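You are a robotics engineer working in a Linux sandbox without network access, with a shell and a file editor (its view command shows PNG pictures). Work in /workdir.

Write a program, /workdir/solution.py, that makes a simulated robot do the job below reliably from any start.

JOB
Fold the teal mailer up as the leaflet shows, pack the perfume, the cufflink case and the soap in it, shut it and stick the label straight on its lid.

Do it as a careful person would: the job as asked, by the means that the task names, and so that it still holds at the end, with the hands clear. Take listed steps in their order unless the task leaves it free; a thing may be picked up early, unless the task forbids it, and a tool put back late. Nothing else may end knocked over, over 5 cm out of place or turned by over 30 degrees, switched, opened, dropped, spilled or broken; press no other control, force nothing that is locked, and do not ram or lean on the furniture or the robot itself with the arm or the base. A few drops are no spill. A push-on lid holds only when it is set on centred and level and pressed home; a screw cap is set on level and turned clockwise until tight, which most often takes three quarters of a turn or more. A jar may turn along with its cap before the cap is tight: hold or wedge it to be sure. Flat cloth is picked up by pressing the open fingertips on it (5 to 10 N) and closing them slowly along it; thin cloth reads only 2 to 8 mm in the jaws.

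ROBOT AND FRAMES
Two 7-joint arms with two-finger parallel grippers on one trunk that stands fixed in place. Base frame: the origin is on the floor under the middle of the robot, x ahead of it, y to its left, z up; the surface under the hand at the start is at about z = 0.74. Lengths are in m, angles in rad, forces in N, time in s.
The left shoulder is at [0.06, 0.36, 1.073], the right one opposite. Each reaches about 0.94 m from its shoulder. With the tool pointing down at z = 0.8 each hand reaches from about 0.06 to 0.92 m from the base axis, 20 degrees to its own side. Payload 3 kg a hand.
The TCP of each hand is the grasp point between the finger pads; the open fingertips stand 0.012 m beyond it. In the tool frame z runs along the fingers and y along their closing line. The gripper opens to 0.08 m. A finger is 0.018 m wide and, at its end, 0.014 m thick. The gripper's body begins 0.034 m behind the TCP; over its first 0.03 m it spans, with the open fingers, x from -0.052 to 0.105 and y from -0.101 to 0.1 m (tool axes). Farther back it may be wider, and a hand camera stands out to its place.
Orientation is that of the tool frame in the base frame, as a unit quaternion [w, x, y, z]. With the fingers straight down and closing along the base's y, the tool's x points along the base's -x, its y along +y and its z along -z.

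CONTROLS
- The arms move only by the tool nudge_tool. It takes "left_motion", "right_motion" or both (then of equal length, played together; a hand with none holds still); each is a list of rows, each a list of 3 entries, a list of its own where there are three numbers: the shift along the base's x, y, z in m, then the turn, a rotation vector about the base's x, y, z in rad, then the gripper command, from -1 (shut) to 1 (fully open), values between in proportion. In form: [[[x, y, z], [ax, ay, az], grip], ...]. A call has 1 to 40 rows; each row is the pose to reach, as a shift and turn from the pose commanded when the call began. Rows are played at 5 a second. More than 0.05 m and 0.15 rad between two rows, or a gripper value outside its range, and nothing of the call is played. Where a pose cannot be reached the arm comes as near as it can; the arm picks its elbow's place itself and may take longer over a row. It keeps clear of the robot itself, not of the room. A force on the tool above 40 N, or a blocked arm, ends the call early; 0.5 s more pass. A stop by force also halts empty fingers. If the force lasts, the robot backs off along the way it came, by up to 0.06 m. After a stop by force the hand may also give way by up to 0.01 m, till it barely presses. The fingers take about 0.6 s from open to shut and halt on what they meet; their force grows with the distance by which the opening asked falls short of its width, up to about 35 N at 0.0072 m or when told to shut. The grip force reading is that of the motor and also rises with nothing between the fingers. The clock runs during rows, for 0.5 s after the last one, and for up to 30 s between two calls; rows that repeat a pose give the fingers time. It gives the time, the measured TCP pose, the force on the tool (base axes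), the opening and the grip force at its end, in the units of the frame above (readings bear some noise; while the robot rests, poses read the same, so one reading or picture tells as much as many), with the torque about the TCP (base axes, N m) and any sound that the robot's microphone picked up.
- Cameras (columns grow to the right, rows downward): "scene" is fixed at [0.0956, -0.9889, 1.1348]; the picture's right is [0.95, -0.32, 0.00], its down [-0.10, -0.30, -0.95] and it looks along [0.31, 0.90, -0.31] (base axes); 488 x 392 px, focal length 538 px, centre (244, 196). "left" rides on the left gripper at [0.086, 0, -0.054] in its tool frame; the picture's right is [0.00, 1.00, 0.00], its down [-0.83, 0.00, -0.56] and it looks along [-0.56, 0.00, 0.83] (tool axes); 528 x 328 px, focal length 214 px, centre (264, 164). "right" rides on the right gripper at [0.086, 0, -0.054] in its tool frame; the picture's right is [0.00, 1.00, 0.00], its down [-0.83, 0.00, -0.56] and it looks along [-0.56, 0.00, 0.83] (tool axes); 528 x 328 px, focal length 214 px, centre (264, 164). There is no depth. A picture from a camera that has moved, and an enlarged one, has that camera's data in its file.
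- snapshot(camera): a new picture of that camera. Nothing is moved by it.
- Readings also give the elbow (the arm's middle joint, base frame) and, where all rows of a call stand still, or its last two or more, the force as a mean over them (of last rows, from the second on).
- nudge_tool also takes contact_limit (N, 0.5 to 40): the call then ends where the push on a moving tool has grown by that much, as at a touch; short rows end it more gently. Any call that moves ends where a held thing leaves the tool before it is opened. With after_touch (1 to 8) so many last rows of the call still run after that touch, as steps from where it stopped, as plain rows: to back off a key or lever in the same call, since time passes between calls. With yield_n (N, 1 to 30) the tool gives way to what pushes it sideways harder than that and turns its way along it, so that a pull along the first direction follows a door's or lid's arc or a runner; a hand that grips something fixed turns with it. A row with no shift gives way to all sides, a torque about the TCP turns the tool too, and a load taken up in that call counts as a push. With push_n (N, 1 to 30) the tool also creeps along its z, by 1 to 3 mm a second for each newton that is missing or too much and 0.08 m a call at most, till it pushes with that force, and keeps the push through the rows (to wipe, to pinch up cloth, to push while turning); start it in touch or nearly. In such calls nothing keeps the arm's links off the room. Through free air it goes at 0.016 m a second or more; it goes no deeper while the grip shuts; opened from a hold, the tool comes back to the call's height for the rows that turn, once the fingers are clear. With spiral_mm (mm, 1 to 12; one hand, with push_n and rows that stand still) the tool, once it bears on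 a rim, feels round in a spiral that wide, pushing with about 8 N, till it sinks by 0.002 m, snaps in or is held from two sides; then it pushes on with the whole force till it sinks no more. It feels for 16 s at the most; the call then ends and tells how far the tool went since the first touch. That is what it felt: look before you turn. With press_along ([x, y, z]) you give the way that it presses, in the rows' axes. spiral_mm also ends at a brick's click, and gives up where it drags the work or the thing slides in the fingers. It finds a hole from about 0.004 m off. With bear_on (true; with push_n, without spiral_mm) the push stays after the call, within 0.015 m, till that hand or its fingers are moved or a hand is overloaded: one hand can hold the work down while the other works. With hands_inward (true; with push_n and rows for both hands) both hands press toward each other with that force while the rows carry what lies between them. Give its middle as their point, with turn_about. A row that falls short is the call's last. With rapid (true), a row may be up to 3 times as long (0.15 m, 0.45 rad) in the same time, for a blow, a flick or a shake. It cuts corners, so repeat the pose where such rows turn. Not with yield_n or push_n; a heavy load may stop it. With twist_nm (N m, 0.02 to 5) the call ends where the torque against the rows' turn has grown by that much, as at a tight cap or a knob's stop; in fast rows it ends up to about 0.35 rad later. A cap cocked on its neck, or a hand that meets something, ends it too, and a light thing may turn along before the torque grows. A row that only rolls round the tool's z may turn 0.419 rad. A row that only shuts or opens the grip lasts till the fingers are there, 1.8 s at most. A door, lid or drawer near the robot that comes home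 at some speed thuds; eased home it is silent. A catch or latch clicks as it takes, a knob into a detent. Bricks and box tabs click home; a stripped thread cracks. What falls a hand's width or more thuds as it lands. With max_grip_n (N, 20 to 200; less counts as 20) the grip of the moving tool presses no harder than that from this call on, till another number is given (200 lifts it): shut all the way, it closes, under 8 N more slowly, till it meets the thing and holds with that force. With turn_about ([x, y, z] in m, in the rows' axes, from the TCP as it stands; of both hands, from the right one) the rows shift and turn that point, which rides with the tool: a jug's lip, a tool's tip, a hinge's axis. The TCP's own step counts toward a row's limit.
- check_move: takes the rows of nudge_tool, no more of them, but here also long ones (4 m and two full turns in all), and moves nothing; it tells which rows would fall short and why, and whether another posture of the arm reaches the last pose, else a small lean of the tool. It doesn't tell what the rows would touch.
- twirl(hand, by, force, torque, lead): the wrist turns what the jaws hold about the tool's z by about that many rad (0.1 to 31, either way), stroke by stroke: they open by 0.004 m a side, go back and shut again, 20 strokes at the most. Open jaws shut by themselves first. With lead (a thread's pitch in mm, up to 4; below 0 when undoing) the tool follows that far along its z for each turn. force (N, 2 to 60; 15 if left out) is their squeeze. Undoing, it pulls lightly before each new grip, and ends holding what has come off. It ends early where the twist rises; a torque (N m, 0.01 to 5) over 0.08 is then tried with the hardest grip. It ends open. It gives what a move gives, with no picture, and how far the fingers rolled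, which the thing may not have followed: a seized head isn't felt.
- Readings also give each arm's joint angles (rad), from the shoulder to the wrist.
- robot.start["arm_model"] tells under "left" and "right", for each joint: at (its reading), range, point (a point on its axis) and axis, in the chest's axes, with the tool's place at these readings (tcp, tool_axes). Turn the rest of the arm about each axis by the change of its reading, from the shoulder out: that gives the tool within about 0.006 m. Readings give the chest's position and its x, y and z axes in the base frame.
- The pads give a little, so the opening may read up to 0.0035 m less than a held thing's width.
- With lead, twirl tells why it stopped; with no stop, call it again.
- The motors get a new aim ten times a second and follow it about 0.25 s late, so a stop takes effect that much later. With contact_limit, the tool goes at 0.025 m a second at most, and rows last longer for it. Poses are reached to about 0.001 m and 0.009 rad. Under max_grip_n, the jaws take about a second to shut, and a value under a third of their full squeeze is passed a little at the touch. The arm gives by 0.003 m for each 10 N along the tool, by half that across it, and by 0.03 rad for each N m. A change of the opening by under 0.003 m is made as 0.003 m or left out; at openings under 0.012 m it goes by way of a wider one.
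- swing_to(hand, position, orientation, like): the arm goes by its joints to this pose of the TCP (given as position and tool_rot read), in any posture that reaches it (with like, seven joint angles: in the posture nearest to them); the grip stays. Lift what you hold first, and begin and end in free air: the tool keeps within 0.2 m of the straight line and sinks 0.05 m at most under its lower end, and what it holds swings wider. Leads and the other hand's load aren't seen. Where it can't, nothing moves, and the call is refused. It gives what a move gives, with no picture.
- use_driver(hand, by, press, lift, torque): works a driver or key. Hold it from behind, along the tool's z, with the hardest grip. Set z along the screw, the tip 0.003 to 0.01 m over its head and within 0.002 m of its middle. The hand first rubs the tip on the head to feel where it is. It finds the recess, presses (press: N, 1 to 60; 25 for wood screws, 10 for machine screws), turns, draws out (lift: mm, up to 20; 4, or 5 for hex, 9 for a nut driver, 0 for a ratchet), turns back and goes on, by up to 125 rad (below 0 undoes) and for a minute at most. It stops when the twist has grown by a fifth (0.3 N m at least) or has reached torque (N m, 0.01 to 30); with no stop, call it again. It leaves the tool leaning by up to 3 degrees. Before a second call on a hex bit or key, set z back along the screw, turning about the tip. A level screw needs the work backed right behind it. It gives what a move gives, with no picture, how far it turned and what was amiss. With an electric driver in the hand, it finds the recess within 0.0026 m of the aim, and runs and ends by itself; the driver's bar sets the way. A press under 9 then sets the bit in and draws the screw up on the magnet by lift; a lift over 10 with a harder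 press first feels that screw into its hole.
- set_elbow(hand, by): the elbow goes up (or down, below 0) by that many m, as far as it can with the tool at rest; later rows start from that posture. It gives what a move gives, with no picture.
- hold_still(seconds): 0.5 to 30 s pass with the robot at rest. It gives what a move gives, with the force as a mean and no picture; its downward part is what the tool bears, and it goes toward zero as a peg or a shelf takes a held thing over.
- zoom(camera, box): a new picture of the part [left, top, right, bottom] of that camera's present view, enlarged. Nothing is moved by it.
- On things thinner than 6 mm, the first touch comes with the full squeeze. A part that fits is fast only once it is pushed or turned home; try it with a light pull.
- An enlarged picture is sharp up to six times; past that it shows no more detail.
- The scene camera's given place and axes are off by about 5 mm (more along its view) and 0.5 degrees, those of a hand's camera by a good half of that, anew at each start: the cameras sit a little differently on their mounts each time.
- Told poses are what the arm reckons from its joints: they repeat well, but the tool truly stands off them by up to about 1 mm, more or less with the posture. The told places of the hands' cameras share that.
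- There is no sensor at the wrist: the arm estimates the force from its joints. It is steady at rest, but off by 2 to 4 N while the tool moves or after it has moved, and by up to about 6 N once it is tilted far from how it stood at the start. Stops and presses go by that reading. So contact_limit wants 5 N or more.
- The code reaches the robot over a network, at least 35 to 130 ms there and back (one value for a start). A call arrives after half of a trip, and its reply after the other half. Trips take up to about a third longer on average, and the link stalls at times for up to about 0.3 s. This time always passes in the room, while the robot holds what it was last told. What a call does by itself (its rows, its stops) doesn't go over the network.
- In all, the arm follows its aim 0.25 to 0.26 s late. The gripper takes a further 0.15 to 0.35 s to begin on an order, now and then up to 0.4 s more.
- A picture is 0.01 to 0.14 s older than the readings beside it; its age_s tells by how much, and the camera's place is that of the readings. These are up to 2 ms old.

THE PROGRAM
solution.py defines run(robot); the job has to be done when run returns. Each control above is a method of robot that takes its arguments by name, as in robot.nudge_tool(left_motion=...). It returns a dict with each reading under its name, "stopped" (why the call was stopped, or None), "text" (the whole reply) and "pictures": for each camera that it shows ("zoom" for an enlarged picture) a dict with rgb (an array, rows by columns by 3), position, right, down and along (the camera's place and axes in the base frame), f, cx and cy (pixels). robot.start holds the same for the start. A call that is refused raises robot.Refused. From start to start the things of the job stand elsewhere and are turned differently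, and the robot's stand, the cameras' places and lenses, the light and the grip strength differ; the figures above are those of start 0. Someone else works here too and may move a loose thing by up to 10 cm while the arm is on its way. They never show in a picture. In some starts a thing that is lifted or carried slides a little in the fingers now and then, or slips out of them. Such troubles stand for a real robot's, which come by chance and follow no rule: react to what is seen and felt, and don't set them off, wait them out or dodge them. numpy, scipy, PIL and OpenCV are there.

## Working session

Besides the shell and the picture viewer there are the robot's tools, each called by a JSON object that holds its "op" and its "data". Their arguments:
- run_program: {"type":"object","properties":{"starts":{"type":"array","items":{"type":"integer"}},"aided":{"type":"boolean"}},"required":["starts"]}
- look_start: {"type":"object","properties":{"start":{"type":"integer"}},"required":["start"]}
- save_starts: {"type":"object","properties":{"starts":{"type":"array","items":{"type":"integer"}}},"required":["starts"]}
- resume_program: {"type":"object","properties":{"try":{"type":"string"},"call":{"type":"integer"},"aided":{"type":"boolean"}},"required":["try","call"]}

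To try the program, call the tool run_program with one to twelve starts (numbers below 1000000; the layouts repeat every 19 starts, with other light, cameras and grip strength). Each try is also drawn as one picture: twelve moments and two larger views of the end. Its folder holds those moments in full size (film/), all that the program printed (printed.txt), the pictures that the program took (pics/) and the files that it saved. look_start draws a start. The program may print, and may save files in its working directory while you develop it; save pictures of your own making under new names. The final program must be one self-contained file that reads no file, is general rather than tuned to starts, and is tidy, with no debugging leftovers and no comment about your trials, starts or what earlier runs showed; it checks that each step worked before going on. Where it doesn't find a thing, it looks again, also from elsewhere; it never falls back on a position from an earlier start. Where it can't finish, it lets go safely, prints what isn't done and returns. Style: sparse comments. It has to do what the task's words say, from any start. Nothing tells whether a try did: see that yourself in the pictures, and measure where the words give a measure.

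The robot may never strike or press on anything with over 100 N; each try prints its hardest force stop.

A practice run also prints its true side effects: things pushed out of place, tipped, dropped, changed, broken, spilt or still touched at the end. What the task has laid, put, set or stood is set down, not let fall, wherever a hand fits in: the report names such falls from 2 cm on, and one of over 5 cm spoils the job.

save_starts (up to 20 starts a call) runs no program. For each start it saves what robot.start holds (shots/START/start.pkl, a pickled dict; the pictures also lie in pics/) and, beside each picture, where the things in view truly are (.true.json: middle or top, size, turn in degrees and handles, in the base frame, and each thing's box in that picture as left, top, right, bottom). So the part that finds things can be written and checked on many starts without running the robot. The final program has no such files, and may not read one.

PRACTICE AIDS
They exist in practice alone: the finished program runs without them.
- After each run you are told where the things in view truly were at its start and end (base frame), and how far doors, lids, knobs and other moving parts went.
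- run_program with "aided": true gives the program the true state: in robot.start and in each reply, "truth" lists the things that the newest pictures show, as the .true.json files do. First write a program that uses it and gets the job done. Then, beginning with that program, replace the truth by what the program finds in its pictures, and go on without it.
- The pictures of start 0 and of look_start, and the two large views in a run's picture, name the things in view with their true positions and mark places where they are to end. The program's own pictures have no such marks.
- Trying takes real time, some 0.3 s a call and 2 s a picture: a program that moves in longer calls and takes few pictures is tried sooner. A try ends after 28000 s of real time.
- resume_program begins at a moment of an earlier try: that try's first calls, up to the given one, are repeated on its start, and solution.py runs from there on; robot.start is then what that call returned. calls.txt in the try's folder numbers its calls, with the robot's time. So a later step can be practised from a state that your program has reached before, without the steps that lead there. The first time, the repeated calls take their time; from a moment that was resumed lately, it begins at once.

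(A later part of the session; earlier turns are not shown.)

```bash
cd /workdir && cat src/g_job.py
```

```text
class Good(Block):
    """One of the things to pack, with its place in the mailer and how far off its middle it is gripped."""

    def __init__(self, name, tint, size, berth, offset=0):
        super().__init__(name, tint, size)
        self.berth, self.offset = berth, offset
        self.cams, self.packing_cams = range(0, 360, 90 if size[0] < 60 else 180), (-90 - berth[2], 90 - berth[2])

    def width(self, cam):
        return self.size[1 - round(cam / 90) % 2]

    def grip(self, state, cam, tips=None):
        z = self.size[2] - 12 if tips is None else tips
        return place(state).pose((0, 0, z), down(cam, 0.8 * self.offset, cam), self.width(cam) + 18, (-self.offset, 0, 0))


class Job:
    def __init__(self, robot):
        self.robot, self.arms, self.cameras = robot, Arms(robot), {h: Camera() for h in HANDS}
        self.mailer, self.label = Mailer(), Block("label", "white", (56, 84, 0), 75)
        self.goods = [Good("perfume", "pink", (80, 30, 22), (-36, 3, 90), 6),
                      Good("cufflink case", "black", (50, 40, 20), (23, 22, 0), 12),
                      Good("soap", "yellow", (52, 36, 18), (23, -24, 0))]
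        self.room, self.stages, self.swath, self.pictures = None, {}, None, []
        self.pinching, self.carrying, self.alarms = None, False, []

    # Seeing

    def picture(self, hand):
        hulls = [P for h in HANDS for P in hand_hulls(self.arms.measured(h))[4 * (h == hand):]]
        return Picture(self.robot.snapshot(camera=hand)["pictures"][hand], self.cameras[hand], hulls)

    def views(self, poses):
        self.arms.visit(poses)
        return [self.picture(h) for h in poses]

    def lookout(self, hand, ahead=460, aside=240, cam=-90, lean=10):
        return place((0, 0, -90), SIDE[hand]).pose((aside, ahead, 340), down(cam, lean, 90), 80)

    def find(self, block, pictures, allowed=True):
        view = overhead(pictures, block.tint, block.foot + 0.6 * block.size[2])
        state, match = search(view, ringed([rectangle(*block.size[:2])], 12), range(-180, 0, 6), allowed)
        if match < 0.38:
            return False
        state, share = max((fit(block, state + (0, 0, turn), pictures) for turn in (0, 45, 90, -45)), key=lambda f: f[1])
        if share > 0.4:
            block.state = np.r_[state[:2], wrap(state[2] + 90, 180) - 90]
        return share > 0.4

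    def reachable(self, hand):
        """The part of the table on which a hand's things can be: the goods at the left, the label at the right."""
        if hand == "right":
            return around(self.arms.chain[hand].point[0], 700) & (GRID_Y < -170)
        return around(self.arms.chain[hand].point[0], 780) & (self.room.inside(grid(0)) > 0)

    def survey(self):
        outline = ringed([p[3] for p in self.mailer.panels.values()], 25)
        for ahead, aside in ((460, 240), (380, 290), (520, 200), (440, 260)):
            for camera in self.cameras.values():
                camera.mount = np.zeros(6)
            wide = self.views({h: self.lookout(h, ahead, aside) for h in HANDS})
            across = self.views({h: self.lookout(h, ahead + 20, aside, 0, 0) for h in HANDS})
            self.mailer.state[:3], match = search(overhead(across, "teal", CARD), outline, range(-180, 180, 4))
            if match < 0.4:
                continue
            near = self.views({h: ready(self.stand(), h) for h in HANDS})
            if calibrate(self.mailer, wide + across + near) < 0.65:
                continue
            *lines, match = table_lines(wide + across)
            if match > 0.25 and self.find(self.label, wide[1:], self.reachable("right")):
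                self.room = Room(*lines, self.label)
                if all([self.find(good, [wide[0], across[0]], self.reachable("left")) for good in self.goods]):
                    return
        raise Trouble("the mailer, the goods and the label were not all found")

    def stand(self):
        """Where the mailer's frame would be if the blank were turned about its middle to face the robot."""
        return Frame(self.mailer.frame().world((0, 50, 0)) - (50, 0, 0), -90)

    def look(self, **expected):
        """Measures the mailer with the free hands' cameras; expected gives the panels that have just been folded."""
        m, free = self.mailer, [h for h in HANDS if h != self.pinching]
        before, sweeps = m.state[3:].copy(), [(name, range(angle, -1, -15)) for name, angle in expected.items()]
        for name, angle in expected.items():
            m[name] = angle
        for higher in (0, 0, 90, 0):
            stand = self.stand()
            pictures = self.views({h: ready(stand, h).up(higher) for h in free})
            for hand in free if m["front"] > 20 else ():
                pictures += self.views({hand: peek(stand, hand, m["lid"] > 60).up(higher)})
                self.arms.visit({hand: ready(stand, hand).up(higher)})
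            guesses = [m.state] + [np.r_[m.state[:3], before]] * bool(expected)
            state = max((settle(m, guess, pictures, sweeps) for guess in guesses), key=lambda s: overlap(m, s, pictures)[0])
            state = recheck(m, fit(m, state, pictures, m.loose(state), (6, 4))[0], pictures, expected)
            state, share = fit(m, state, pictures, m.loose(state), (4, 2.5))
            score, area = overlap(m, state, pictures)
            if share > 0.5 and score > 0.25 * area:
                m.state = state
                m["lid"] = min(m["lid"], 90)
                if not higher and np.linalg.norm(self.stand().o - stand.o) < 45:
                    self.pictures = pictures
                    return
        raise Trouble("the mailer cannot be made out")

    def sight(self, block, hand="left"):
        """Measures a thing from close above; looks round for it if it is not where it was."""
        def seen_from(q, allowed):
            q = self.arms.uncramped(hand, q)
            while hand_gap(q, self.mailer.blocks()) < 15:
                q = q.shifted((0, -20 * SIDE[hand], 0))
            with suppress(Cramped):
                self.skirt(hand, self.arms.aloft(hand, q))
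            return self.find(block, self.views({hand: q}), allowed & self.reachable(hand))

        for ahead, aside in ((460, 240), (380, 330), (520, 120), (420, 40), (460, 240), (380, 330)):
            was, cam = block.state, min((0, 90, 180, 270), key=lambda c: abs(wrap(block.state[2] + c - 175)))
            if not seen_from(place(was).pose((10 * cosd(cam), 10 * sind(cam), 115 + block.foot), down(cam), 80), around(was, 130)):
                seen_from(self.lookout(hand, ahead, aside), True)
            elif np.linalg.norm((block.state - was)[:2]) < 25:
                return
        raise Trouble(f"the {block.name} cannot be found")

    def confirm(self, thing, hand, least):
        """Checks that a thing is still in its place; each alarm lowers the share of its outline that has to show."""
        state, share = fit(thing, thing.state, [self.picture(hand)])
        if share < least * 0.8 ** self.alarms.count(thing) or np.abs(state - thing.state).max() > 6:
            self.alarms.append(thing)
            raise Stopped("something is not where it was")

    def skirt(self, hand, goal, **options):
        """Takes a hand to a pose, swinging out to its own side as far as it takes to clear the mailer."""
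        ends, out = (self.arms.aim[hand], goal), np.array((0, -SIDE[hand], 0))
        for lane in min(q.p @ out for q in ends) + np.arange(0, 250, 25):
            way = [q.shifted(out * max(0, lane - q.p @ out)) for q in ends]
            if all(hand_gap(q, self.mailer.blocks()) > 12 for q in route(hand, *way)):
                break
        self.arms.go({hand: way + [goal]}, **options)

    # Making room

    def plan(self):
        def body(angles):
            m = Mailer()
            m.state[2] = -90
            for name in m.panels:
                m[name] = angles.get(name, angles.get(name.split()[-1], 0))
            return m.rim(m.state)[0]

        def side(s):
            return [(lambda arms, F: pinch_wall(arms, F, F), s), (fold_ears, s), (curl_side, s),
                    (lambda arms, F: lock_side(arms, F, s < 0), s)]

        def labelling(arms, F):
            show_label(arms, label_place(F))
            lay_label(arms, label_place(F))

        walls, box = {"front": 90, "back": 90}, {"front": 90, "back": 90, "ear": 90, "outer": 90, "top": 90, "inner": 90}
        half = walls | {"left " + name: 90 for name in ("front ear", "back ear", "outer", "top", "inner")}
        finish = [(fold_wing, 1), (fold_wing, -1), (shut_lid, -1), (labelling, 1)]
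        near, edge = self.mailer.state, self.room.front
        for name, steps, angles, *limits in (
                ("lift", [(lift_back, -1)], {}, edge + 25, 475, (420, 0)),
                ("front", [(fold_front, -1)], {"back": 40}, max(edge + 130, 380), 640, (470, 0)),
                ("back", [(fold_back, -1)], {"back": 35, "front": 85}, edge + 50, 535, (470, 0)),
                ("left", side(-1), walls | {"back": 62}, edge + 70, 640, (520, 0)),
                ("right", side(1), half, edge + 70, 640, (520, 20)),
                ("finish", finish, box, edge + 70, 600, (500, 0)),
                ("aside", side(-1)[:1], box, edge + 70, 600, (500, -130))):
            self.stages[name] = Stage(self.room, steps, body(angles), *limits)
            near = self.stages[name].choose(near)

    def needed(self):
        """Points that the mailer and the hands will sweep low over the table."""
        slide, state = Slide(self.room, self.mailer, self.stages["lift"].spot, []), self.mailer.state.copy()
        P = [s.cloud + (*s.spot[:2], 0) for s in self.stages.values()]
        P.append(place(self.stages["finish"].spot).world(np.mgrid[-200:200:14, -110:110:14, :1].reshape(3, -1).T))
        for _ in range(8):
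            if not self.stages["lift"].suits(state):
                way = slide.stroke(state)[-1] - state[:3]
                for _ in range(5):
                    state[:3] += np.r_[way[:2], wrap(way[2])] / 5
                    P.append(self.mailer.rim(state)[0])
        P = underside(np.vstack(P))
        return P[P[:, 2] < TABLE + 45]

    def others(self, good):
        return [g for g in self.goods if g is not good and not g.foot] + self.mailer.blocks()

    def best_grip(self, good, cams):
        """The azimuth at which a good is best gripped, and the room that the hand then has."""
        rooms = [self.room.gap(filled(hand_hulls(good.grip(good.state, cam))), self.others(good)).min() for cam in cams]
        return max(zip(cams, rooms), key=lambda c: min(c[1], 12) - 4 * (wrap(good.state[2] + c[0] - 165) / 100) ** 4)

    def in_way(self, good):
        cramped = np.linalg.norm((good.state - self.arms.chain["left"].point[0])[:2]) < 330
        return cramped or good.gap(self.swath).min() < 22 or self.best_grip(good, good.packing_cams)[1] < 8

    def parking_place(self, good):
        shoulder, others, yaw = self.arms.chain["left"].point[0, :2], self.others(good), good.berth[2] - 90
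        hands = [P for cam in (90, 180) if (cam - yaw) % 360 in good.cams for P in hand_hulls(good.grip((0, 0, yaw), cam - yaw))]
        cloud = np.vstack([underside(filled(hands)), good.rim((0, 0, yaw))[0]])

        def cost(state):
            return (crowding(good.gap(self.swath, state).min(), 45) + 3 * crowding(self.room.inside(good.rim(state)[0]).min(), 30)
                    + 3 * crowding(self.room.gap(cloud + (*state[:2], 0), others).min(), 28)
                    + 0.2 * np.linalg.norm((state - good.state)[:2]) + crowding(np.linalg.norm(state[:2] - shoulder), 360) / 4)

        return min((np.array((x, y, yaw)) for x in np.arange(self.room.front + 45, 730, 20)
                    for y in np.arange(self.room.left - 42, 140, -20)), key=cost)

    def clear_space(self):
        """Sets aside the goods that lie where the mailer or the hands have to go."""
        self.swath = self.needed()
        for _ in range(3):
            for good in sorted(self.goods, key=lambda g: -g.state[1]):
                if self.in_way(good):
                    self.retry(f"the {good.name} is in the way", lambda: self.park(good))
            before, pictures = [g.state for g in self.goods], self.views({"left": self.lookout("left")})
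            for good in self.goods:
                self.find(good, pictures, self.reachable("left") & around(good.state, 130))
            if all(np.linalg.norm((g.state - was)[:2]) < 15 for g, was in zip(self.goods, before)):
                return

    def slide(self, name):
        stage, slide = self.stages[name], None
        for stroke in range(14):
            if stage.suits(self.mailer.state, 90 + 15 * stroke):
                return
            slide = slide or Slide(self.room, self.mailer, stage.spot, self.goods)
            *lines, self.mailer.state[:3] = slide.stroke(self.mailer.state)
            try:
                shove(self.arms, *lines)
            except Stopped:
                self.withdraw()
            self.look()
        raise Trouble("the blank does not slide into place")

    def pinch(self, side, name):
        """Has the holding hand take the front wall and tow the mailer to a stage's spot."""
        F, stage = self.mailer.frame(side), self.stages[name]
        if not stage.suits(self.mailer.state, 20):
            self.mailer.state[:3] = stage.spot
        pinch_wall(self.arms, F, self.mailer.frame(side))
        self.pinching = roles(F)[1]
        self.mailer["front"] = 90
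        self.look()
        grip = wall_grip(self.mailer.frame(side))
        if np.linalg.norm((grip.p - self.arms.aim[self.pinching].p)[:2]) > 12:
            raise Stopped("the front wall is not between the fingers")

    # Trying

    def withdraw(self):
        """Both hands let go and draw back."""
        if self.carrying and self.arms.measured("left").w > 12:
            with suppress(Stopped):
                self.arms.move({"left": self.arms.aim["left"].up(TABLE + 20 - self.arms.aim["left"].p[2])}, 5, contact_limit=8)
        self.pinching, self.carrying = None, False
        for hand in HANDS * 2:
            q = self.arms.aim[hand].jaws(min(80, self.arms.measured(hand).w + 24))
            if q.p[2] < TABLE + 190 or q.w < 80:
                back = q.shifted(-65 * q.R[:, 2])
                with suppress(Stopped):
                    self.arms.move({hand: [q, q, back, back.up(max(10, TABLE + 200 - back.p[2])).jaws(80)]}, 15, max_grip_n=200)

    def retry(self, failure, attempt, tries=4):
        for _ in range(tries):
            try:
                if attempt():
                    return
            except Stopped:
                self.withdraw()
                self.look()
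        raise Trouble(failure)

    def fold(self, step, side, stage, angles, held=False):
        """Plays a step until the pictures show its panels folded; angles gives the usual and the least for each."""
        m = self.mailer

        def attempt():
            if held and not self.pinching:
                self.pinch(side, stage)
            elif not held:
                self.bring(stage)
            try:
                step(self.arms, m.frame(side))
                if self.pinching and self.arms.aim[self.pinching].p[2] > TABLE + 80:
                    self.pinching = None
            except Stopped:
                self.withdraw()
            self.look(**{name: usual for name, (usual, _) in angles.items()})
            return all(m[name] >= least for name, (_, least) in angles.items() if least)

        self.retry(f"the mailer's {next(iter(angles))} would not fold", attempt)

    def bring(self, name, leeway=150):
        stage = self.stages[name]
        if self.mailer["front"] < 60:
            self.slide(name)
        elif not stage.suits(self.mailer.state, leeway, 2) and self.mailer["lid"] < 20:
            self.tow(name)

    def tow(self, name):
        self.pinch(-1, name)
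        free_wall(self.arms, self.mailer.frame(-1))
        self.pinching = None
        self.look()

    # The job

    def fold_up(self):
        self.survey()
        self.plan()
        self.clear_space()
        self.look()
        self.fold(lambda arms, F: lift_back(arms, F, max(0, self.mailer["back"])), -1, "lift", {"back": (43, 33), "left wing": (15, 0)})
        self.fold(fold_front, -1, "front", {"front": (85, 75)})
        self.fold(fold_back, -1, "back", {"back": (78, 62)})
        for hand, side in SIDE.items():
            self.fold(fold_ears, side, hand, {hand + " back ear": (73, 55), hand + " front ear": (73, 55)}, held=True)
            self.fold(curl_side, side, hand, {hand + " outer": (44, 27), hand + " inner": (28, 0)}, held=True)
            self.lock(hand, side)

    def lock(self, hand, side):
        self.fold(lambda arms, F: lock_side(arms, F, side < 0), side, hand,
                  {hand + " outer": (90, 81), hand + " top": (79, 0), hand + " inner": (101, 0), "back": (89, 80)}, held=True)
        self.mailer.lock(hand)

    def pick(self, good, cams, bound_for):
        """Picks a good off the table, and gives the azimuth of the grip."""
        cam = self.best_grip(good, cams)[0]
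        grip = good.grip(good.state, cam)
        self.arms.visit({"right": ready(self.stand(), "right").shifted((0, -80, 0))})
        self.skirt("left", grip.up(42))
        self.arms.prepare("left", [grip, Pose((*bound_for[:2], TABLE + 50), grip.R)])
        self.confirm(good, "left", 0.6)
        self.arms.move({"left": grip}, 5, contact_limit=8)
        self.arms.move({"left": grip.jaws(0)}, max_grip_n=25)
        self.carrying = True
        self.check_grip(good, cam)
        self.arms.move({"left": grip.jaws(0).up(28)}, 15, carrying=True)
        return cam

    def check_grip(self, good, cam):
        if abs(self.arms.measured("left").w - good.width(cam) + 1) > 5:
            raise Stopped(f"the {good.name} is not between the fingers")

    def set_down(self, q, opening):
        with suppress(Stopped):
            self.arms.move({"left": [q.jaws(0).up(z) for z in (6, 3, 1, 0)]}, 5, contact_limit=8)
        self.arms.move({"left": [q.jaws(opening)] * 2 + [q.jaws(opening).up(z) for z in (8, 25, 50, 85)]}, max_grip_n=200)
        self.carrying = False

    def park(self, good):
        self.sight(good)
        state = self.parking_place(good)
        if self.in_way(good) and np.linalg.norm((good.state - state)[:2]) > 15:
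            cam = self.pick(good, good.cams, state)
            state[2] = wrap(state[2] + cam - 150, 180) + 150 - cam
            goal = good.grip(state, cam).up(0.5)
            self.skirt("left", goal.jaws(0).up(28), step=25, carrying=True)
            self.check_grip(good, cam)
            self.set_down(goal, good.width(cam) + 12)
            good.state = state
            self.sight(good)
        return not self.in_way(good) or np.linalg.norm((good.state - state)[:2]) <= 15

    def stow(self, good):
        self.bring("finish", 40 if good is self.goods[0] else 150)
        self.sight(good)
        if self.best_grip(good, good.packing_cams)[1] < 4:
            self.skirt("left", ready(self.stand(), "left"))
            self.tow("aside")
            self.park(good)
        cam = self.pick(good, good.packing_cams, self.mailer.state)
        F, (x, y, yaw) = self.mailer.frame(), good.berth
        goal = good.grip(np.r_[F.world((x, y, 0))[:2], F.yaw + yaw], -90 - yaw, 21 + 0.15 * good.offset).jaws(0)
        beside, over = goal.shifted(F.R @ (-215 - x, -32, 0)), goal.shifted(F.R @ (0, -28, 0))
        self.skirt("left", beside.up(16), step=25, carrying=True)
        self.confirm(self.mailer, "right", 0.45)
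        self.arms.go({"left": [beside.up(62), over.up(62), goal.up(62)]}, step=25, carrying=True)
        self.check_grip(good, cam)
        self.set_down(goal, good.width(cam) + 5)
        self.arms.move({"left": [over.up(100).jaws(80), beside.up(110).jaws(80)]})

    def packed(self, good):
        """Whether the last look showed enough of a good's colour inside the mailer."""
        return max(contents(p, self.mailer.frame(), good.tint) for p in self.pictures[-2:]) > 0.35 * good.size[0] * good.size[1]

    def pack(self):
        def attempt():
            if not self.packed(good):
                self.stow(good)
                self.look()
            return self.packed(good)

        for good in self.goods:
            self.retry(f"the {good.name} could not be packed", attempt, 7)
            good.foot = CARD

    def shut(self):
        for hand in HANDS[::-1]:
            self.fold(fold_wing, SIDE[hand], "finish", {hand + " wing": (91, 75)})
        self.fold(shut_lid, -1, "finish", {"lid": (90, 85), "tuck": (90, 0)})

    def straighten(self, D):
        """Measures the label in the fingers, and turns the hand until its long edge lies level and along the lid's side."""
        held, q = HeldLabel(self.label), self.arms.aim["right"]
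        state = np.r_[D.world((0, 0, 0))[:2], D.yaw, 98, -10, -25]
        for _ in range(4):
            state, share = fit(held, state, [self.picture("left")], range(6), (16, 8, 4, 2.5))
            if share < 0.6:
                raise Stopped("the label is not between the fingers")
            turn = Rot.align_vectors([D.R[:, 1]], [held.axes(state)[:, 1]])[0]
            middle = q.p + turn.apply(place(state).world((0, 0, state[3])) - q.p)
            shift = D.R @ np.clip((-2, 0, 0) - D.local(middle), (-5, -12, 0), (12, 12, 0))
            q = Pose(q.p + shift, turn.as_matrix() @ q.R)
            self.arms.move({"right": q}, 6)
            if np.degrees(turn.magnitude()) < 2.5:
                return
            state = np.r_[(middle + shift)[:2], D.yaw, middle[2] - TABLE, 0, state[5]]

    def apply_label(self):
        self.sight(self.label, "right")
        take_label(self.arms, self.label.frame())
        D = label_place(self.mailer.frame())
        show_label(self.arms, D)
        self.straighten(D)
        lay_label(self.arms, D)

    def stuck(self):
        """The label as the last look showed it on the lid, if it did."""
        label = Block("label", "white", self.label.size, 63)
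        return label if self.find(label, self.pictures[:2], around(self.mailer.state, 70)) else None

    def stick(self):
        def attempt():
            if not self.stuck():
                self.apply_label()
            press_label(self.arms, label_place(self.mailer.frame()))
            self.look()
            return self.stuck() and self.mailer["lid"] > 86

        self.retry("the label is not on the shut lid", attempt)
        skew = wrap(self.stuck().state[2] - self.mailer.state[2], 180)
        if abs(skew) > 5:
            raise Trouble(f"the label sits {abs(skew):.0f} degrees askew")


def label_place(F):
    return Frame(F.world((30, 2, 0)), F.yaw)


def run(robot):
    job = Job(robot)
    parts = {"fold the mailer": job.fold_up, "pack it": job.pack, "shut it": job.shut, "label it": job.stick}
    for i, part in enumerate(parts.values()):
        try:
            part()
        except Trouble as trouble:
            job.withdraw()
            print(f"Not done: {', '.join(list(parts)[i:])} ({trouble}).")
            return
```

```bash
cd /workdir && cat src/e_steps.py
```

```text
def roles(F):
    """The hand that works at the frame's +x, and the one that holds."""
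    return HANDS[::-F.side]


def ready(F, hand):
    """Clear of the mailer, with all of it in the camera's view."""
    return F.facing(SIDE[hand]).pose((170, -40, 200), down(-25, 5, -25), 80)


def peek(F, hand, shut):
    """A second view: from the front for the walls that the first shows edge-on, or from low down for the lid."""
    if shut:
        return F.facing(SIDE[hand]).pose((160, -30, 115), down(-10, 35, -10), 80)
    return F.facing(SIDE[hand]).pose((85, -65, 205), down(-80), 80)


def landing(q, depth):
    return [q.up(z) for z in (28, 12, 4, 1.5, 0, -3, -6) if z > -depth] + [q.up(-depth)]


def shove(arms, a, b, spread):
    """Both hands press on the blank and slide it; the line between them goes from a to b (x, y, yaw)."""
    arms.go({h: shove_pose(h, a, spread).up(70) for h in HANDS})
    for hand in HANDS:
        arms.unwind(hand, 0.3)
        arms.prepare(hand, [shove_pose(hand, line, spread) for line in (a, b)], alone=False)
    arms.move({h: landing(shove_pose(h, a, spread), 2) for h in HANDS})
    sunk = {h: arms.measured(h).p[2] - shove_pose(h, a, spread).p[2] - 2 for h in HANDS}
    n = int((np.hypot(*(b - a)[:2]) + spread * np.radians(abs(b - a)[2])) / 8) + 3
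    way = np.cumsum([0] + [min(4, i + 1, 2 * (n - i)) for i in range(n)])
    arms.move({h: [shove_pose(h, a + (b - a) * t, spread).up(sunk[h]) for t in way / way[-1]] for h in HANDS})
    arms.move({h: [arms.aim[h].up(6), arms.aim[h].up(80)] for h in HANDS})


def shove_pose(hand, line, spread):
    F = Frame(place(line, SIDE[hand]).world((spread, 0, 0)), -90, SIDE[hand])
    return F.pose((0, 0, 2.5), down(0, 12, 90), 0, (0, -13.5, 0))


def feel_edge(arms, hand, at, edge):
    """Sets a finger on the table outside a flap and slides it up to the edge; gives that and the table's height."""
    arms.move({hand: landing(at(edge + 9, 0), 1.5)})
    floor = arms.measured(hand).p[2] - at(0, 0).p[2] + 0.5
    arms.move({hand: [at(edge + d, floor) for d in (9, 9, 4.5, 1, -1, -2.5, -4)]})
    return reached(arms, hand, at), floor


def reached(arms, hand, at):
    return (arms.measured(hand).p - at(0, 0).p) @ (at(1, 0).p - at(0, 0).p)


def pry(at, hinge, edge, floor, top, easing=0.02):
    """The finger's flat side bears on the flap's edge and carries it up by friction."""
    radius = lambda a: edge - hinge - 3.6 + easing * a
    return [at(hinge + radius(a) * cosd(a), floor + radius(a) * sind(a))
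            for a in (0, 3, 8, 15, 24, 34, 46, 58, 70, 80, 90, 96) if a <= top]


def lift_back(arms, F, back=0):
    """Pries up a wing of the lid, pinches it and gives the back wall its first fold by it; the wing is left flat."""
    work, hold = roles(F)
    at = lambda x, z: F.pose((x, 190, z), down(-90), 0, (0, 13.6, 0))
    grip = lambda a, b, r=32, w=0: F.pose(rot("x", a) @ (79.5 + r * cosd(b), 138, r * sind(b)) + (0, 59, 1.5),
                                          rot("x", a) @ down(-90, 90 - b), w)
    weight = F.pose((-70, -45, CARD), down(-90), 80)
    reach = [grip(back, 55 - back, r, w) for r, w in ((85, 64), (60, 64), (44, 60), (42, 40), (40, 20), (32, 20), (32, 0), (32, 0))]
    swing = [grip(a, b) for a, b in ((8, 55), (20, 50), (35, 40), (50, 28), (65, 15), (80, 0), (92, -15), (102, -15)) if a > back]
    leave = [grip(80, 0), grip(55, 8), grip(55, 8, 32, 36), grip(55, 10, 80, 36),
             F.pose((190, 70, 170), down(-20, 35, 15), 36)]
    arms.go({work: at(140, 70 + 2 * back), hold: weight.up(60)})
    arms.unwind(hold)
    arms.prepare(work, reach + swing + leave)
    arms.move({hold: landing(weight, 8)})
    if back < 6:
        arms.move({work: pry(at, 80, *feel_edge(arms, work, at, 131.3), 80) + [at(100, 58), at(125, 66)]})
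    arms.move({work: reach}, 15)
    arms.move({work: swing + swing[-1:] * 6}, 15)
    arms.move({work: leave}, 25)
    arms.move({hold: [weight, weight.up(40)]})


def fold_front(arms, F):
    """Pries the front wall up twice, gets under it and folds it well past upright."""
    work, hold = roles(F)
    at = lambda r, z, x=22, lean=0: F.pose((x, -r, z), down(0, lean), 0, (0, -13.6, 0))
    over = lambda a: at(crease + 47 * cosd(a), 47 * sind(a) + 2, 72, 25)
    weight, crease = F.pose((-92, 31, CARD), down(110), 80), 59
    arms.go({work: at(128, 70), hold: [weight.shifted(F.R @ (-40, -60, 170)), weight.up(50)]})
    arms.unwind(hold, 0.12)
    arms.prepare(work, [at(128, 0), over(90), over(154), ready(F, work)])
    arms.move({hold: landing(weight, 8)})
    edge, floor = feel_edge(arms, work, at, 119.5)
    arms.move({work: pry(at, 59, edge + 0.2, floor, 34, -0.11)})
    arms.move({work: [at(120, 22), at(126, 10), at(126, 3)] + [at(edge + d, floor) for d in (5, 0, -1.5, -3, -4.5)]})
    crease = reached(arms, work, at) - 58.5
    arms.move({work: [at(crease + 59 * cosd(a) - inward, 59 * sind(a) - 8)
                      for a, inward in ((12, 4), (18, 4), (26, 4), (36, 3), (48, 2), (58, 0))]})
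    arms.move({work: [at(112, 36), at(124, 22, 45), at(124, 12, 72), at(121, 8, 72)]})
    arms.move({work: [at(crease + 59 * cosd(a), 59 * sind(a) - 11, 72, max(0, a - 40) / 2) for a in (22, 35, 48, 62, 76, 90)]
               + [over(a) for a in (104, 118, 130, 140, 148)] + [over(154)] * 28}, 12)
    arms.move({work: [over(a) for a in (140, 120, 100, 85)] + [at(crease + 14, 50, 72, 18), at(80, 85, 72, 6), at(80, 125, 80)]}, 20)
    arms.move({hold: [weight, weight.up(50), weight.shifted(F.R @ (-40, -60, 170))]})


def behind_wall(F, rows):
    """Poses from the wall's angle, the distance from its crease, x, the hand's lean and that lean's azimuth."""
    return [F.pose((x, 59 + r * cosd(a) + 14 * sind(a), r * sind(a) - 14 * cosd(a)), down(180 + toward, lean, toward))
            for a, r, x, lean, toward in rows]


def fold_back(arms, F):
    """Folds the back wall well past upright, so that it stays up."""
    work, hold = roles(F)
    weight = F.pose((-203, 0, CARD), down(180), 76)
    swing = behind_wall(F, ((35, 110, 170, 66, 0), (33, 110, 95, 74, 0), (45, 108, 83, 78, 0), (60, 100, 83, 78, 3),
                            (75, 90, 82, 75, 14), (90, 78, 80, 70, 28), (105, 67, 76, 63, 40), (120, 56, 70, 50, 45),
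                            (132, 52, 64, 40, 45), (143, 50, 62, 35, 45), (151, 50, 60, 31, 45), (158, 50, 58, 28, 45)))
    arms.go({hold: weight.up(60), work: F.pose((230, 60, 130), down(180, 40))})
    arms.unwind(hold)
    arms.prepare(work, swing)
    arms.move({hold: landing(weight, 8), work: swing[0]})
    arms.move({work: swing[1:] + swing[-1:] * 25}, 15)
    arms.move({work: swing[-2:4:-1] + behind_wall(F, ((72, 80, 110, 68, 20), (70, 90, 190, 60, 10)))}, 25)
    arms.move({hold: [weight, weight.up(80)], work: F.pose((230, 40, 150), down(180, 40))})


def wall_grip(F):
    return F.pose((-52, -59, 42), down(180, 36, 180))


def pinch_wall(arms, F, to):
    """Takes the front wall between the fingers, tows the mailer to another frame and holds it down there."""
    hold, grip = roles(F)[1], wall_grip(F)
    arms.go({hold: grip.jaws(36).up(70)})
    arms.unwind(hold, 0.2)
    arms.move({hold: [grip.jaws(36).up(z) for z in (35, 18, 0, 0)] + [grip] * 5})
    arms.move({hold: [wall_grip(to).up(z) for z in (0, 0, -1.5, -3)], roles(F)[0]: ready(to, roles(F)[0])}, 18)


def free_wall(arms, F):
    hold = roles(F)[1]
    grip = arms.aim[hold].up(3)
    arms.move({hold: [grip, grip.jaws(36), grip.jaws(36).shifted(F.R @ (-20, -5, 40)), grip.jaws(36).shifted(F.R @ (-30, -5, 75))]})


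def fold_ears(arms, F):
    """A corner of the shut fingers swings each ear half in; then the open ones push both well past square."""
    work = roles(F)[0]
    for end, toward in ((1, -7), (-1, 3)):
        swing = [F.pose((88 + 46 * cosd(a), 2 + end * (60 - 46 * sind(a)), 38), down(toward, 46, toward), 0, (-8, 13.6 * end, 0))
                 for a in (-48, -24, 0, 20, 40, 58, 73)]
        arms.go({work: F.pose((153, 110 * end, 100), down(0, 43, 10))})
        arms.prepare(work, swing)
        arms.move({work: [swing[0].shifted(F.R @ (13, 0, 30)), swing[0]]})
        arms.move({work: swing[1:] + swing[-1:] * 3}, 12)
        arms.move({work: [swing[4], swing[4].shifted(F.R @ (32, 0, 45))]}, 20)
    at = lambda x, w, z=25: F.pose((x, 2, z), down(180, 60), w)
    arms.go({work: at(160, 80, 75)})
    arms.prepare(work, [at(64, 44)])
    arms.move({work: [at(140, 80), at(112, 80), at(92, 46)] + [at(64, 44)] * 9 + [at(92, 44)]}, 12)
    arms.move({work: [at(135, 44), at(170, 44, 85)]})


def inner_point(a, b, r, off=1.5):
    """A point of the inner wall, with the outer wall raised by a and the inner one by b."""
    top = a + max(0.14 * (b - a), 0.75 * (b - a) - 55)
    return (90.7 + 61.3 * cosd(a) + 6.5 * cosd(top) + r * cosd(b) + off * sind(b), -2,
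            1.5 + 61.3 * sind(a) + 6.5 * sind(top) + r * sind(b) - off * cosd(b))


def curl_side(arms, F):
    """Pries the inner wall up, pinches it and folds the outer wall by it."""
    work = roles(F)[0]
    at = lambda x, z: F.pose((x, -2, z), down(-90), 0, (0, 13.6, 0))
    grip = lambda a, b, r, w: F.pose(inner_point(a, b, r, 0), down(-90, 90 - b), w)
    lift = ([grip(0, 54, 85, 48), grip(0, 54, 60, 48), grip(0, 58, 40, 40), grip(0, 58, 40, 20), grip(0, 58, 32, 20)]
            + [grip(a, 58 + 0.46 * a, 32, 0) for a in (0, 8, 20, 32, 44, 56, 68, 80, 88, 93) + (96,) * 9]
            + [grip(60, 88, 32, 0), grip(60, 88, 32, 40), grip(55, 90, 80, 54)])
    arms.go({work: at(226, 70)})
    arms.prepare(work, [at(226, 0)] + lift)
    arms.move({work: pry(at, 155, *feel_edge(arms, work, at, 217.5), 96) + [at(170, 64), at(200, 70)]})
    arms.move({work: lift}, 15)


def astride(F, z, w, lean=0):
    return F.pose((87.5, -2, z + 9), down(-90, lean, 180), w, (0, 0, -9))


def press_side(arms, F):
    """The jaws keep the two walls together while the palm presses the tabs into their slots."""
    work = roles(F)[0]
    arms.clicks = 0
    for w in (8.9, 9.8, 8.3):
        z = 16
        arms.move({work: [astride(F, 20, 13), astride(F, 18, 13)] + [astride(F, 18, w)] * 3 + [astride(F, z, w)]})
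        for lean in (2, 4, 5, 5, 5, 5, 5, 5, 2, 0, 3, 6, 4):
            if arms.clicks < 2:
                z -= np.clip((33 - arms.force(work)[2]) / 3, 0, min(1.5, z - 4))
                arms.move({work: [astride(F, z, w, lean)] * 3})
        arms.move({work: astride(F, 19, w, 2)})
        if arms.clicks >= 2:
            break
    arms.move({work: [astride(F, 19, 24, 2), astride(F, 22, 30)] + [F.pose((62, -2, z), down(-90), 80) for z in (24, 40, 100)]}, 15)


def lock_side(arms, F, back_is_loose):
    """Stands the outer wall up, rolls the inner wall over the ears and presses its tabs home."""
    work, hold = roles(F)
    outer = lambda a, lean, w=54: F.pose((90.7 + 53 * cosd(a) + 1.5 * sind(a), -2, 1.5 + 53 * sind(a) - 1.5 * cosd(a)),
                                         down(-90, lean), w, (0, -w / 2, 0))
    prop = lambda y, z: F.pose((-57, y, z), down(180, 36, 180), 0, (0, -13.6, 0))
    rise = [outer(34, 48), outer(46, 51), outer(60, 54), outer(74, 56), outer(88, 56), outer(88, 56, 40)]
    roll = []
    # The hand pushes the mailer along a little: an outer wall that leans out jams the inner one on the ears.
    for b, r, lean, push in ((150, 13, 50, 0), (172, 16, 37, 0), (190, 20, 26, 0), (210, 25, 14, 1), (228, 30, 5, 4),
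                             (243, 35, 0, 7), (255, 40, 0, 8), (262, 42, 0, 8)):
        w, pushed = (92.6 - inner_point(90, b, r)[0]) / cosd(lean), Frame(F.world((-push, 0, 0)), F.yaw, F.side)
        roll.append(pushed.pose(inner_point(90, b, r), down(-90, lean), w, (0, w / 2, 0)))
    arms.go({work: rise[0].shifted(F.R @ (85, 0, 70))})
    arms.prepare(work, rise + roll)
    arms.move({work: [rise[0].shifted(F.R @ d) for d in ((70, 0, 12), (45, 0, 1))]})
    arms.move({work: rise}, 12)
    arms.move({work: roll[:4]}, 8)
    if np.linalg.norm(arms.force(work)) > 20:
        raise Stopped("the side wall is jammed")
    free_wall(arms, F)
    above = F.pose((-85, -60, 260), down(180, 36, 180))
    if back_is_loose:
        arms.move({hold: [above, prop(180, 265), prop(186, 186)]}, 30)
        arms.move({hold: [prop(150, 190), prop(110, 200), prop(53.5, 205)]}, 15)
    arms.move({work: roll[4:] + [astride(pushed, 22, 13)]}, 6)
    press_side(arms, pushed)
    if back_is_loose:
        arms.move({hold: [prop(96, 205), prop(108, 270), above], work: ready(F, work)})
    if arms.clicks < 2:
        arms.move({work: [arms.aim[work]] * 150})  # A wall whose tabs have not taken creeps open.


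def fold_wing(arms, F):
    """One hand holds the lid by its tuck; the other folds a wing in and squeezes its crease."""
    work, hold = roles(F)
    grip = F.pose((18, 60, 208), down(180, 32, 180))
    at = lambda x, y, w=0: F.pose((x, y, 122), down(180, 85), w, (0, -w / 2, 0))
    swing = [at(124, 86)] + [at(79.5 + r * cosd(a) + 1.5 * sind(a), 60 - r * sind(a) + 1.5 * cosd(a) + 13.5 * (a < 100), w)
                             for a, r, w in ((0, 43, 0), (20, 44, 0), (40, 45, 0), (60, 46, 20), (78, 47, 40), (92, 47, 44),
                                             (108, 35, 44), (124, 36, 36), (140, 37, 27), (152, 37, 20), (160, 37, 15))]
    arms.go({hold: [F.pose((-150, 0, 270), down(180, 30, 180), 50), grip.jaws(50).up(60)], work: at(200, 40).up(40)})
    arms.prepare(work, swing)
    arms.move({hold: [grip.jaws(50)] + [grip] * 4 + [grip.up(-2)], work: [at(164, 86)] * 5 + swing[:1]})
    arms.move({work: swing[1:8]}, 10)
    arms.move({work: swing[8:] + swing[-1:] * 15}, 6)
    arms.move({work: [at(44, 36, 40), at(60, 26, 50), at(130, 26, 50)]}, 20)
    arms.move({hold: [grip, grip.jaws(50), grip.jaws(50).up(60), F.pose((-150, 0, 270), down(180, 30, 180), 50)],
               work: [arms.aim[work]] * 2 + [at(200, 20, 50).up(40)]})


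def shut_lid(arms, F):
    """Folds the tuck no further than it must, so that it wedges; one hand steers it in while the other backs the box."""
    work, hold = roles(F)
    roll = lambda a, w, x=60, dz=0: F.pose((x, 60 - 38 * sind(a), 177 + 38 * cosd(a) + dz), rot("x", a) @ down(180, 90), w)
    backing = lambda *p: F.pose(p, down(180, 68), 0, (0, -13.6, 0))
    on_lid = lambda a: F.pose((10, 59 - 108 * sind(a), 62.5 + 108 * cosd(a) + 1.5 * sind(a)), down(180))

    def on_tuck(a, tuck, lean):
        b = a + tuck
        return F.pose((10, 59 - 114.5 * sind(a) - 35 * sind(b) + 1.5 * cosd(b), 62.5 + 114.5 * cosd(a) + 35 * cosd(b) + 1.5 * sind(b)),
                      down(180, lean, -90), 0, (0, 13.5, 0))

    fold = [roll(0, 50), roll(0, 0)] + [roll(a, 0, dz=-3) for a in range(0, 89, 11)]
    arms.go({hold: on_tuck(0, 88, 0).shifted(F.R @ (-70, 0, 90)), work: [roll(0, 50, 170), roll(0, 50, 125)]})
    arms.prepare(work, fold)
    arms.move({work: fold})
    arms.move({hold: [on_tuck(0, 88, 0).up(z) for z in (30, 8, 0)], work: roll(88, 0)})
    arms.move({work: [roll(88, 12, 60, 4), roll(88, 12, 110, 6), roll(60, 12, 150, 6),
                      backing(140, 70, 130), backing(110, 78, 70), backing(72, 78, 50)]})
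    arms.move({work: backing(72, 63, 50)}, 6)
    arms.move({hold: [on_tuck(*row) for row in ((0, 90, 0), (12, 90, 3), (25, 90, 6), (38, 92, 9), (50, 96, 12))]}, 10)
    arms.move({hold: [on_tuck(a, tuck, 15) for a, tuck in ((56, 104), (60, 108), (64, 108), (70, 106))]}, 5)
    arms.move({hold: [arms.aim[hold].shifted(F.R @ d) for d in ((0, -14, 4), (0, -20, 60))] + [on_lid(55).shifted(F.R @ (0, -15, 5))]})
    arms.move({hold: [on_lid(a) for a in (66, 75, 84, 88, 89.5, 91)] + [on_lid(92)] * 20}, 5)
    arms.move({hold: arms.aim[hold].up(90), work: [backing(72, 78, 50), backing(150, 78, 120)]}, 15)


def label_grip(L, x, z, w=0, lean=73):
    """The label's free end between the fingers, which come from its right."""
    return L.pose((x, -35, z), down(-90, lean), w)


def take_label(arms, L):
    arms.go({"right": label_grip(L, 60, 190, 34)})
    arms.prepare("right", [label_grip(L, 16, 89)])
    arms.move({"right": [label_grip(L, 50, 110, 34), label_grip(L, 47, 95, 34), label_grip(L, 45, 89, 34)]})
    arms.move({"right": [label_grip(L, 16, 89, w) for w in (34, 28, 22, 16, 12, 0, 0)]}, 8)
    arms.move({"right": label_grip(L, 16, 140)}, 6)
    arms.move({"right": label_grip(L, 16, 170)}, 15)


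def show_label(arms, D):
    """Holds the label over the lid, right under the left camera."""
    arms.go({"right": [label_grip(D, 60, 170, 0, 65), label_grip(D, 16, 135, 0, 65)], "left": D.pose((-85, 0, 175), down(0, 36, 180), 80)})
    arms.move({"right": label_grip(D, 16, 112, 0, 65)}, 15)


def lay_label(arms, D):
    """The right hand sets the label's long edge on the lid and lets go once the left one pins it."""
    pin = lambda x, z, lean=26: D.pose((x, 22, 64 + z), down(180, lean, 180), 0, (8, 0, 0))
    held = arms.aim["right"]
    low = held.up(TABLE + 85 - held.p[2] - TIP * held.R[2, 2])
    arms.go({"left": [arms.aim["left"].shifted(D.R @ (-70, 0, 0)), pin(-160, 110), pin(-80, 60)]})
    arms.move({"right": low}, 5)
    arms.move({"left": [pin(-20, z) for z in (35, 12, 5, 1, -1, -3, -3)]})
    arms.move({"right": [low.jaws(13).shifted(D.R @ (x, 0, z)) for x, z in ((0, 0), (0, 0), (32, 2), (110, 66))]}, 12)
    arms.move({"left": [pin(-20, -3, lean) for lean in (20, 14, 8, 3, 0)] + [pin(-20, 6, 0), pin(-20, 20, 0)]})


def press_label(arms, D):
    on = lambda x, y: D.pose((x, y, 64), down(180))
    arms.go({"left": on(-18, 0).up(30)})
    arms.move({"left": [on(x, y).up(z) for x in (-18, 0, 18) for y in (0, 27, -27) for z in (12, 4, 1, -1.5, -3.5, -5.5, -5.5, -5.5, 8)]})
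    arms.move({"left": arms.aim["left"].up(60)})
```

```bash
cd /workdir && ./lg 080_start26 19 21 200 | head -150
```

```text
#### unit 19 shut_lid call 395
397 784s shut_lid+15 lF=-4,-2,9  mailer=522,89,743,-90,1 soap=499,67,754,-90,1 TF=88 LID=2 
398 786s shut_lid+16   soap=499,67,752,-90,0 
399 790s shut_lid+17   mailer=529,89,741,-90,0 perfume=532,126,754,0,0 case=551,67,753,88,0 soap=505,67,752,-90,0 TF=83 LID=4 
400 792s shut_lid+19   mailer=525,88,741,-88,0 perfume=525,125,754,3,0 case=548,66,753,91,0 soap=502,65,752,-88,0 LWT=79 TF=85 LID=2 
401 795s shut_lid+20   mailer=522,90,741,-88,0 perfume=524,127,754,2,0 case=546,68,753,90,0 soap=499,67,752,-88,0 BW=91 TF=93 LID=48 
402 798s shut_lid+21   mailer=524,89,741,-87,0 soap=501,66,752,-87,0 FW=91 TF=104 LID=62 
403 799s shut_lid+22   mailer=527,87,741,-85,0 perfume=527,125,754,4,0 case=551,66,753,93,0 soap=505,63,752,-86,0 BW=89 TF=100 LID=29 
404 807s shut_lid+23 lF=12,8,-1 rF=-16,-12,10  mailer=543,88,741,-79,0 perfume=538,127,754,11,0 case=568,70,753,99,0 soap=522,62,752,-79,0 TF=110 LID=68 
405 810s shut_lid+24   mailer=543,86,741,-80,0 perfume=539,126,754,9,0 case=568,67,753,98,0 soap=522,60,752,-81,0 TF=63 LID=38 
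  >look 544,87,-80 share=0.65 ov=0.57 err=1.4,1.2,0.2 TF:45/63 LLW:74/90
421 848s shut_lid+20   mailer=545,86,741,-79,0 TF=73 LID=62 
422 851s shut_lid+21 rF=-5,-6,8  mailer=548,87,741,-78,0 perfume=542,127,754,12,0 case=573,69,753,100,0 soap=527,60,752,-78,0 LID=83 
423 853s shut_lid+22   mailer=549,85,741,-77,0 perfume=543,125,754,12,0 case=574,67,753,101,0 soap=528,57,752,-77,0 TF=99 LID=34 
424 861s shut_lid+23 lF=10,8,1 rF=-14,-13,9  mailer=565,87,742,-70,0 perfume=554,127,754,19,0 case=592,73,753,108,0 soap=548,58,752,-71,0 TF=114 LID=69 
425 864s shut_lid+24   mailer=566,86,741,-72,0 perfume=556,125,754,17,0 case=593,70,753,106,0 soap=547,56,752,-72,0 LIW=102 TF=66 LID=40 
  >look 567,86,-72 share=0.69 ov=0.62 err=1.0,0.5,0.4 TF:60/66 LLW:96/90
440 900s shut_lid+20   TF=73 LID=63 
441 903s shut_lid+21 rF=-4,-7,7  mailer=571,87,741,-70,0 perfume=558,127,754,19,0 case=597,72,753,108,0 soap=552,57,752,-70,0 LID=83 
442 904s shut_lid+22   mailer=571,85,742,-69,0 soap=552,55,752,-70,0 TF=96 LID=39 
443 912s shut_lid+23 lF=10,15,1 rF=-15,-20,12  mailer=588,93,741,-62,0 perfume=571,133,754,26,0 case=615,82,753,115,0 soap=572,61,752,-63,0 TF=99 LID=76 
444 916s shut_lid+24   mailer=583,89,741,-65,0 perfume=567,130,754,23,0 case=610,77,753,113,0 soap=566,58,752,-66,0 LWT=77 TF=67 LID=46 
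445 921s look+8   RWT=78 
  >look 583,90,-65 share=0.75 ov=0.64 err=-0.4,0.8,-0.1 TF:60/67
459 953s shut_lid+20   TF=70 LID=63 
460 955s shut_lid+21 rF=-2,-6,6  mailer=587,91,741,-63,0 perfume=570,132,754,25,0 case=615,79,753,115,0 soap=571,59,752,-63,0 TF=73 LID=83 
461 957s shut_lid+22   mailer=588,89,741,-61,0 perfume=570,130,754,26,0 soap=573,56,752,-62,0 TF=90 LID=43 
462 965s shut_lid+23 lF=8,12,0 rF=-11,-19,9  mailer=602,98,741,-55,0 perfume=579,138,754,31,0 case=630,90,753,122,0 soap=589,64,752,-57,0 TF=98 LID=78 
463 968s shut_lid+24   mailer=599,94,741,-57,0 perfume=577,134,754,30,0 case=627,85,753,120,0 soap=585,60,752,-58,0 TF=102 LID=64 
  >look 599,94,-56 share=0.82 ov=0.80 err=-0.3,-0.2,0.6 TF:90/102
  !! Trouble the mailer's lid would not fold
```

```bash
cd /workdir && cat lg && ls runs/080_start26 | head -50; ls runs/080_start26/film; ./lg 080_start26 16 19 200 | tail -40
```

```text
#!/bin/bash
# ./lg run from_unit to_unit : log without bare moves
f=$(ls -d /workdir/runs/$1)/log.txt; sed -n "/^#### unit ${2:-1} /,/^#### unit ${3:-99} /p" $f | grep -v '^[0-9]* [0-9]*s [a-z_+0-9]* *\([lr]F=[-0-9,]* *\)\?$' | sed 's/cpu=[0-9.]* //;s/the force on the tool passed its limit //;s/(the readings.*//' | cut -c1-${4:-170}
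calls.txt
film
film.png
log.txt
pics
printed.txt
replies.txt
shot002.pkl
shot003.pkl
shot006.pkl
shot007.pkl
shot009.pkl
shot010.pkl
shot013.pkl
shot016.pkl
shot025.pkl
shot028.pkl
shot031.pkl
shot040.pkl
shot043.pkl
shot046.pkl
shot055.pkl
shot057.pkl
shot059.pkl
shot060.pkl
shot066.pkl
shot067.pkl
shot073.pkl
shot074.pkl
shot080.pkl
shot081.pkl
shot095.pkl
shot096.pkl
shot112.pkl
shot113.pkl
shot116.pkl
shot120.pkl
shot127.pkl
shot129.pkl
shot133.pkl
shot134.pkl
shot136.pkl
shot139.pkl
shot148.pkl
shot149.pkl
shot151.pkl
shot154.pkl
shot160.pkl
shot162.pkl
shot176.pkl
00_0s.png
01_40s.png
02_73s.png
03_111s.png
04_158s.png
05_225s.png
06_348s.png
07_485s.png
08_637s.png
09_752s.png
10_884s.png
11_987s.png
#### unit 16 the soap could not be pa call 341
  >find soap 410,491,-90 match=0.83 share=0.23 -0.1,0.9,0.1
350 667s pick+12   soap=410,491,777,-90,0 
351 670s skirt+7   soap=469,305,780,-90,0 
353 674s stow+13   soap=501,67,826,-90,0 
354 678s set_down+2   soap=501,67,764,-90,0 
355 680s set_down+3   soap=501,67,752,-90,0 
  >look 525,90,-90 share=0.81 ov=0.63 err=-0.9,0.8,0.1
#### unit 17 fold_wing call 365
367 705s fold_wing+10   BW=89 
368 708s fold_wing+11   RLW=107 
369 713s fold_wing+12   mailer=523,91,742,-90,0 perfume=526,127,754,0,0 case=545,68,753,88,0 soap=499,68,752,-90,0 RLW=160 LID=-2 
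370 715s fold_wing+13   RLW=91 
  >look 523,90,-90 share=0.81 ov=0.61 err=-1.0,0.4,-0.1
#### unit 18 fold_wing call 380
382 744s fold_wing+10   LID=-0 
383 747s fold_wing+11   mailer=523,89,741,-90,0 case=546,66,753,88,0 soap=500,66,752,-90,0 LLW=107 
384 752s fold_wing+12   perfume=525,125,754,0,0 case=544,66,753,88,0 soap=498,66,752,-90,0 LLW=160 
385 754s fold_wing+13   LLW=90 
  >look 522,90,-90 share=0.81 ov=0.58 err=-0.4,0.9,0.2
#### unit 19 shut_lid call 395
```

```bash
cd /workdir && for n in 21 23 24 25 28 37; do echo "== $n"; ./lg 080_start$n 19 20 220 | sed -e 's/perfume=[^ ]* //; s/case=[^ ]* //; s/soap=[^ ]* //'; done
```

```text
== 21
#### unit 19 shut_lid call 395
397 793s shut_lid+15 lF=-4,-2,10  mailer=514,52,745,-95,3 LID=5 TF=87 
398 794s shut_lid+16   mailer=518,52,741,-95,0 LID=2 
399 799s shut_lid+17   mailer=521,51,741,-95,0 LID=4 TF=83 
400 800s shut_lid+19   mailer=517,50,741,-93,0 LWT=78 LID=2 TF=86 
401 803s shut_lid+20   mailer=515,51,741,-94,0 LID=48 TF=95 
402 806s shut_lid+21   LID=68 TF=104 
403 807s shut_lid+22   
404 815s shut_lid+23   LID=90 TF=90 
  >look 514,50,-93 share=0.80 ov=0.81 err=-0.0,-1.1,-0.1
#### unit 20 stick call 414
== 23
#### unit 19 shut_lid call 392
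394 756s shut_lid+15 lF=3,1,8  TF=88 
395 757s shut_lid+16   mailer=457,124,741,-90,0 TF=85 LID=3 
396 762s shut_lid+17   mailer=460,124,741,-90,0 
397 763s shut_lid+19 lF=8,1,-0  mailer=454,123,742,-87,0 
398 766s shut_lid+20 lF=7,1,-2  mailer=452,125,741,-88,0 TF=94 LID=48 BW=91 
399 769s shut_lid+21   TF=104 LID=68 
401 778s shut_lid+23   TF=90 LID=90 
  >look 451,125,-87 share=0.74 ov=0.78 err=0.4,-0.1,-0.3
#### unit 20 stick call 411
== 24
#### unit 19 shut_lid call 392
394 790s shut_lid+15 lF=-0,2,7  mailer=496,-2,743,-90,2 TF=86 LID=4 
395 792s shut_lid+16   mailer=498,-2,741,-90,0 
396 797s shut_lid+17   mailer=501,-2,741,-91,0 TF=84 
397 798s shut_lid+19   mailer=496,-3,741,-88,0 TF=87 LID=2 LWT=78 
398 801s shut_lid+20   mailer=494,-1,741,-88,0 TF=95 LID=49 
399 804s shut_lid+21   TF=103 LID=69 
401 813s shut_lid+23   TF=89 LID=90 
  >look 493,-3,-87 share=0.77 ov=0.80 err=-0.7,-0.8,-0.2
#### unit 20 stick call 412
== 25
#### unit 19 shut_lid call 392
394 771s shut_lid+15 lF=-0,3,14  mailer=519,43,743,-90,2 LID=2 TF=88 
395 772s shut_lid+16 lF=1,3,6  mailer=524,43,741,-91,0 TF=86 
396 777s shut_lid+17   mailer=529,46,741,-90,0 LID=5 TF=83 
397 778s shut_lid+19   mailer=522,44,741,-86,0 LID=2 TF=86 
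398 781s shut_lid+20 lF=2,2,6  mailer=519,48,741,-88,0 LID=48 TF=95 BW=91 
399 784s shut_lid+21 lF=3,3,7  mailer=521,48,741,-87,0 LID=69 TF=104 
400 785s shut_lid+22 lF=-1,4,6  
401 793s shut_lid+23 lF=-2,4,6  mailer=519,47,741,-87,0 LID=90 TF=90 
  >look 520,46,-87 share=0.80 ov=0.80 err=0.7,-0.6,-0.4
#### unit 20 stick call 412
== 28
#### unit 19 shut_lid call 385
387 781s shut_lid+15 lF=-2,5,10  mailer=572,91,744,-90,3 LID=5 TF=87 
388 782s shut_lid+16   mailer=574,92,741,-90,0 LID=2 
389 787s shut_lid+17   mailer=578,92,741,-90,0 LID=4 TF=84 
390 788s shut_lid+19   mailer=574,90,741,-87,0 LWT=78 LID=2 TF=87 
391 791s shut_lid+20   mailer=571,93,741,-88,0 LID=48 TF=98 BW=91 
392 794s shut_lid+21   LID=69 TF=106 
393 796s shut_lid+22   TF=103 
394 804s shut_lid+23 rF=0,-1,7  LID=90 TF=90 
  >look 570,91,-87 share=0.84 ov=0.80 err=-0.9,-1.7,-0.4
#### unit 20 stick call 404
== 37
#### unit 19 shut_lid call 393
395 781s shut_lid+15 lF=-3,1,7  mailer=462,21,745,-91,3 LID=5 TF=86 
396 782s shut_lid+16   mailer=466,22,741,-91,0 LID=3 
397 787s shut_lid+17   mailer=468,22,741,-91,0 TF=84 
398 788s shut_lid+19   mailer=463,21,741,-88,0 TF=86 LWT=79 
399 791s shut_lid+20   mailer=461,23,741,-89,0 LID=48 BW=91 TF=95 
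400 794s shut_lid+21   LID=68 TF=104 
401 795s shut_lid+22   mailer=461,22,741,-87,0 
402 803s shut_lid+23   LID=90 TF=90 
  >look 459,22,-88 share=0.81 ov=0.80 err=-1.7,0.0,0.3
#### unit 20 stick call 413
```

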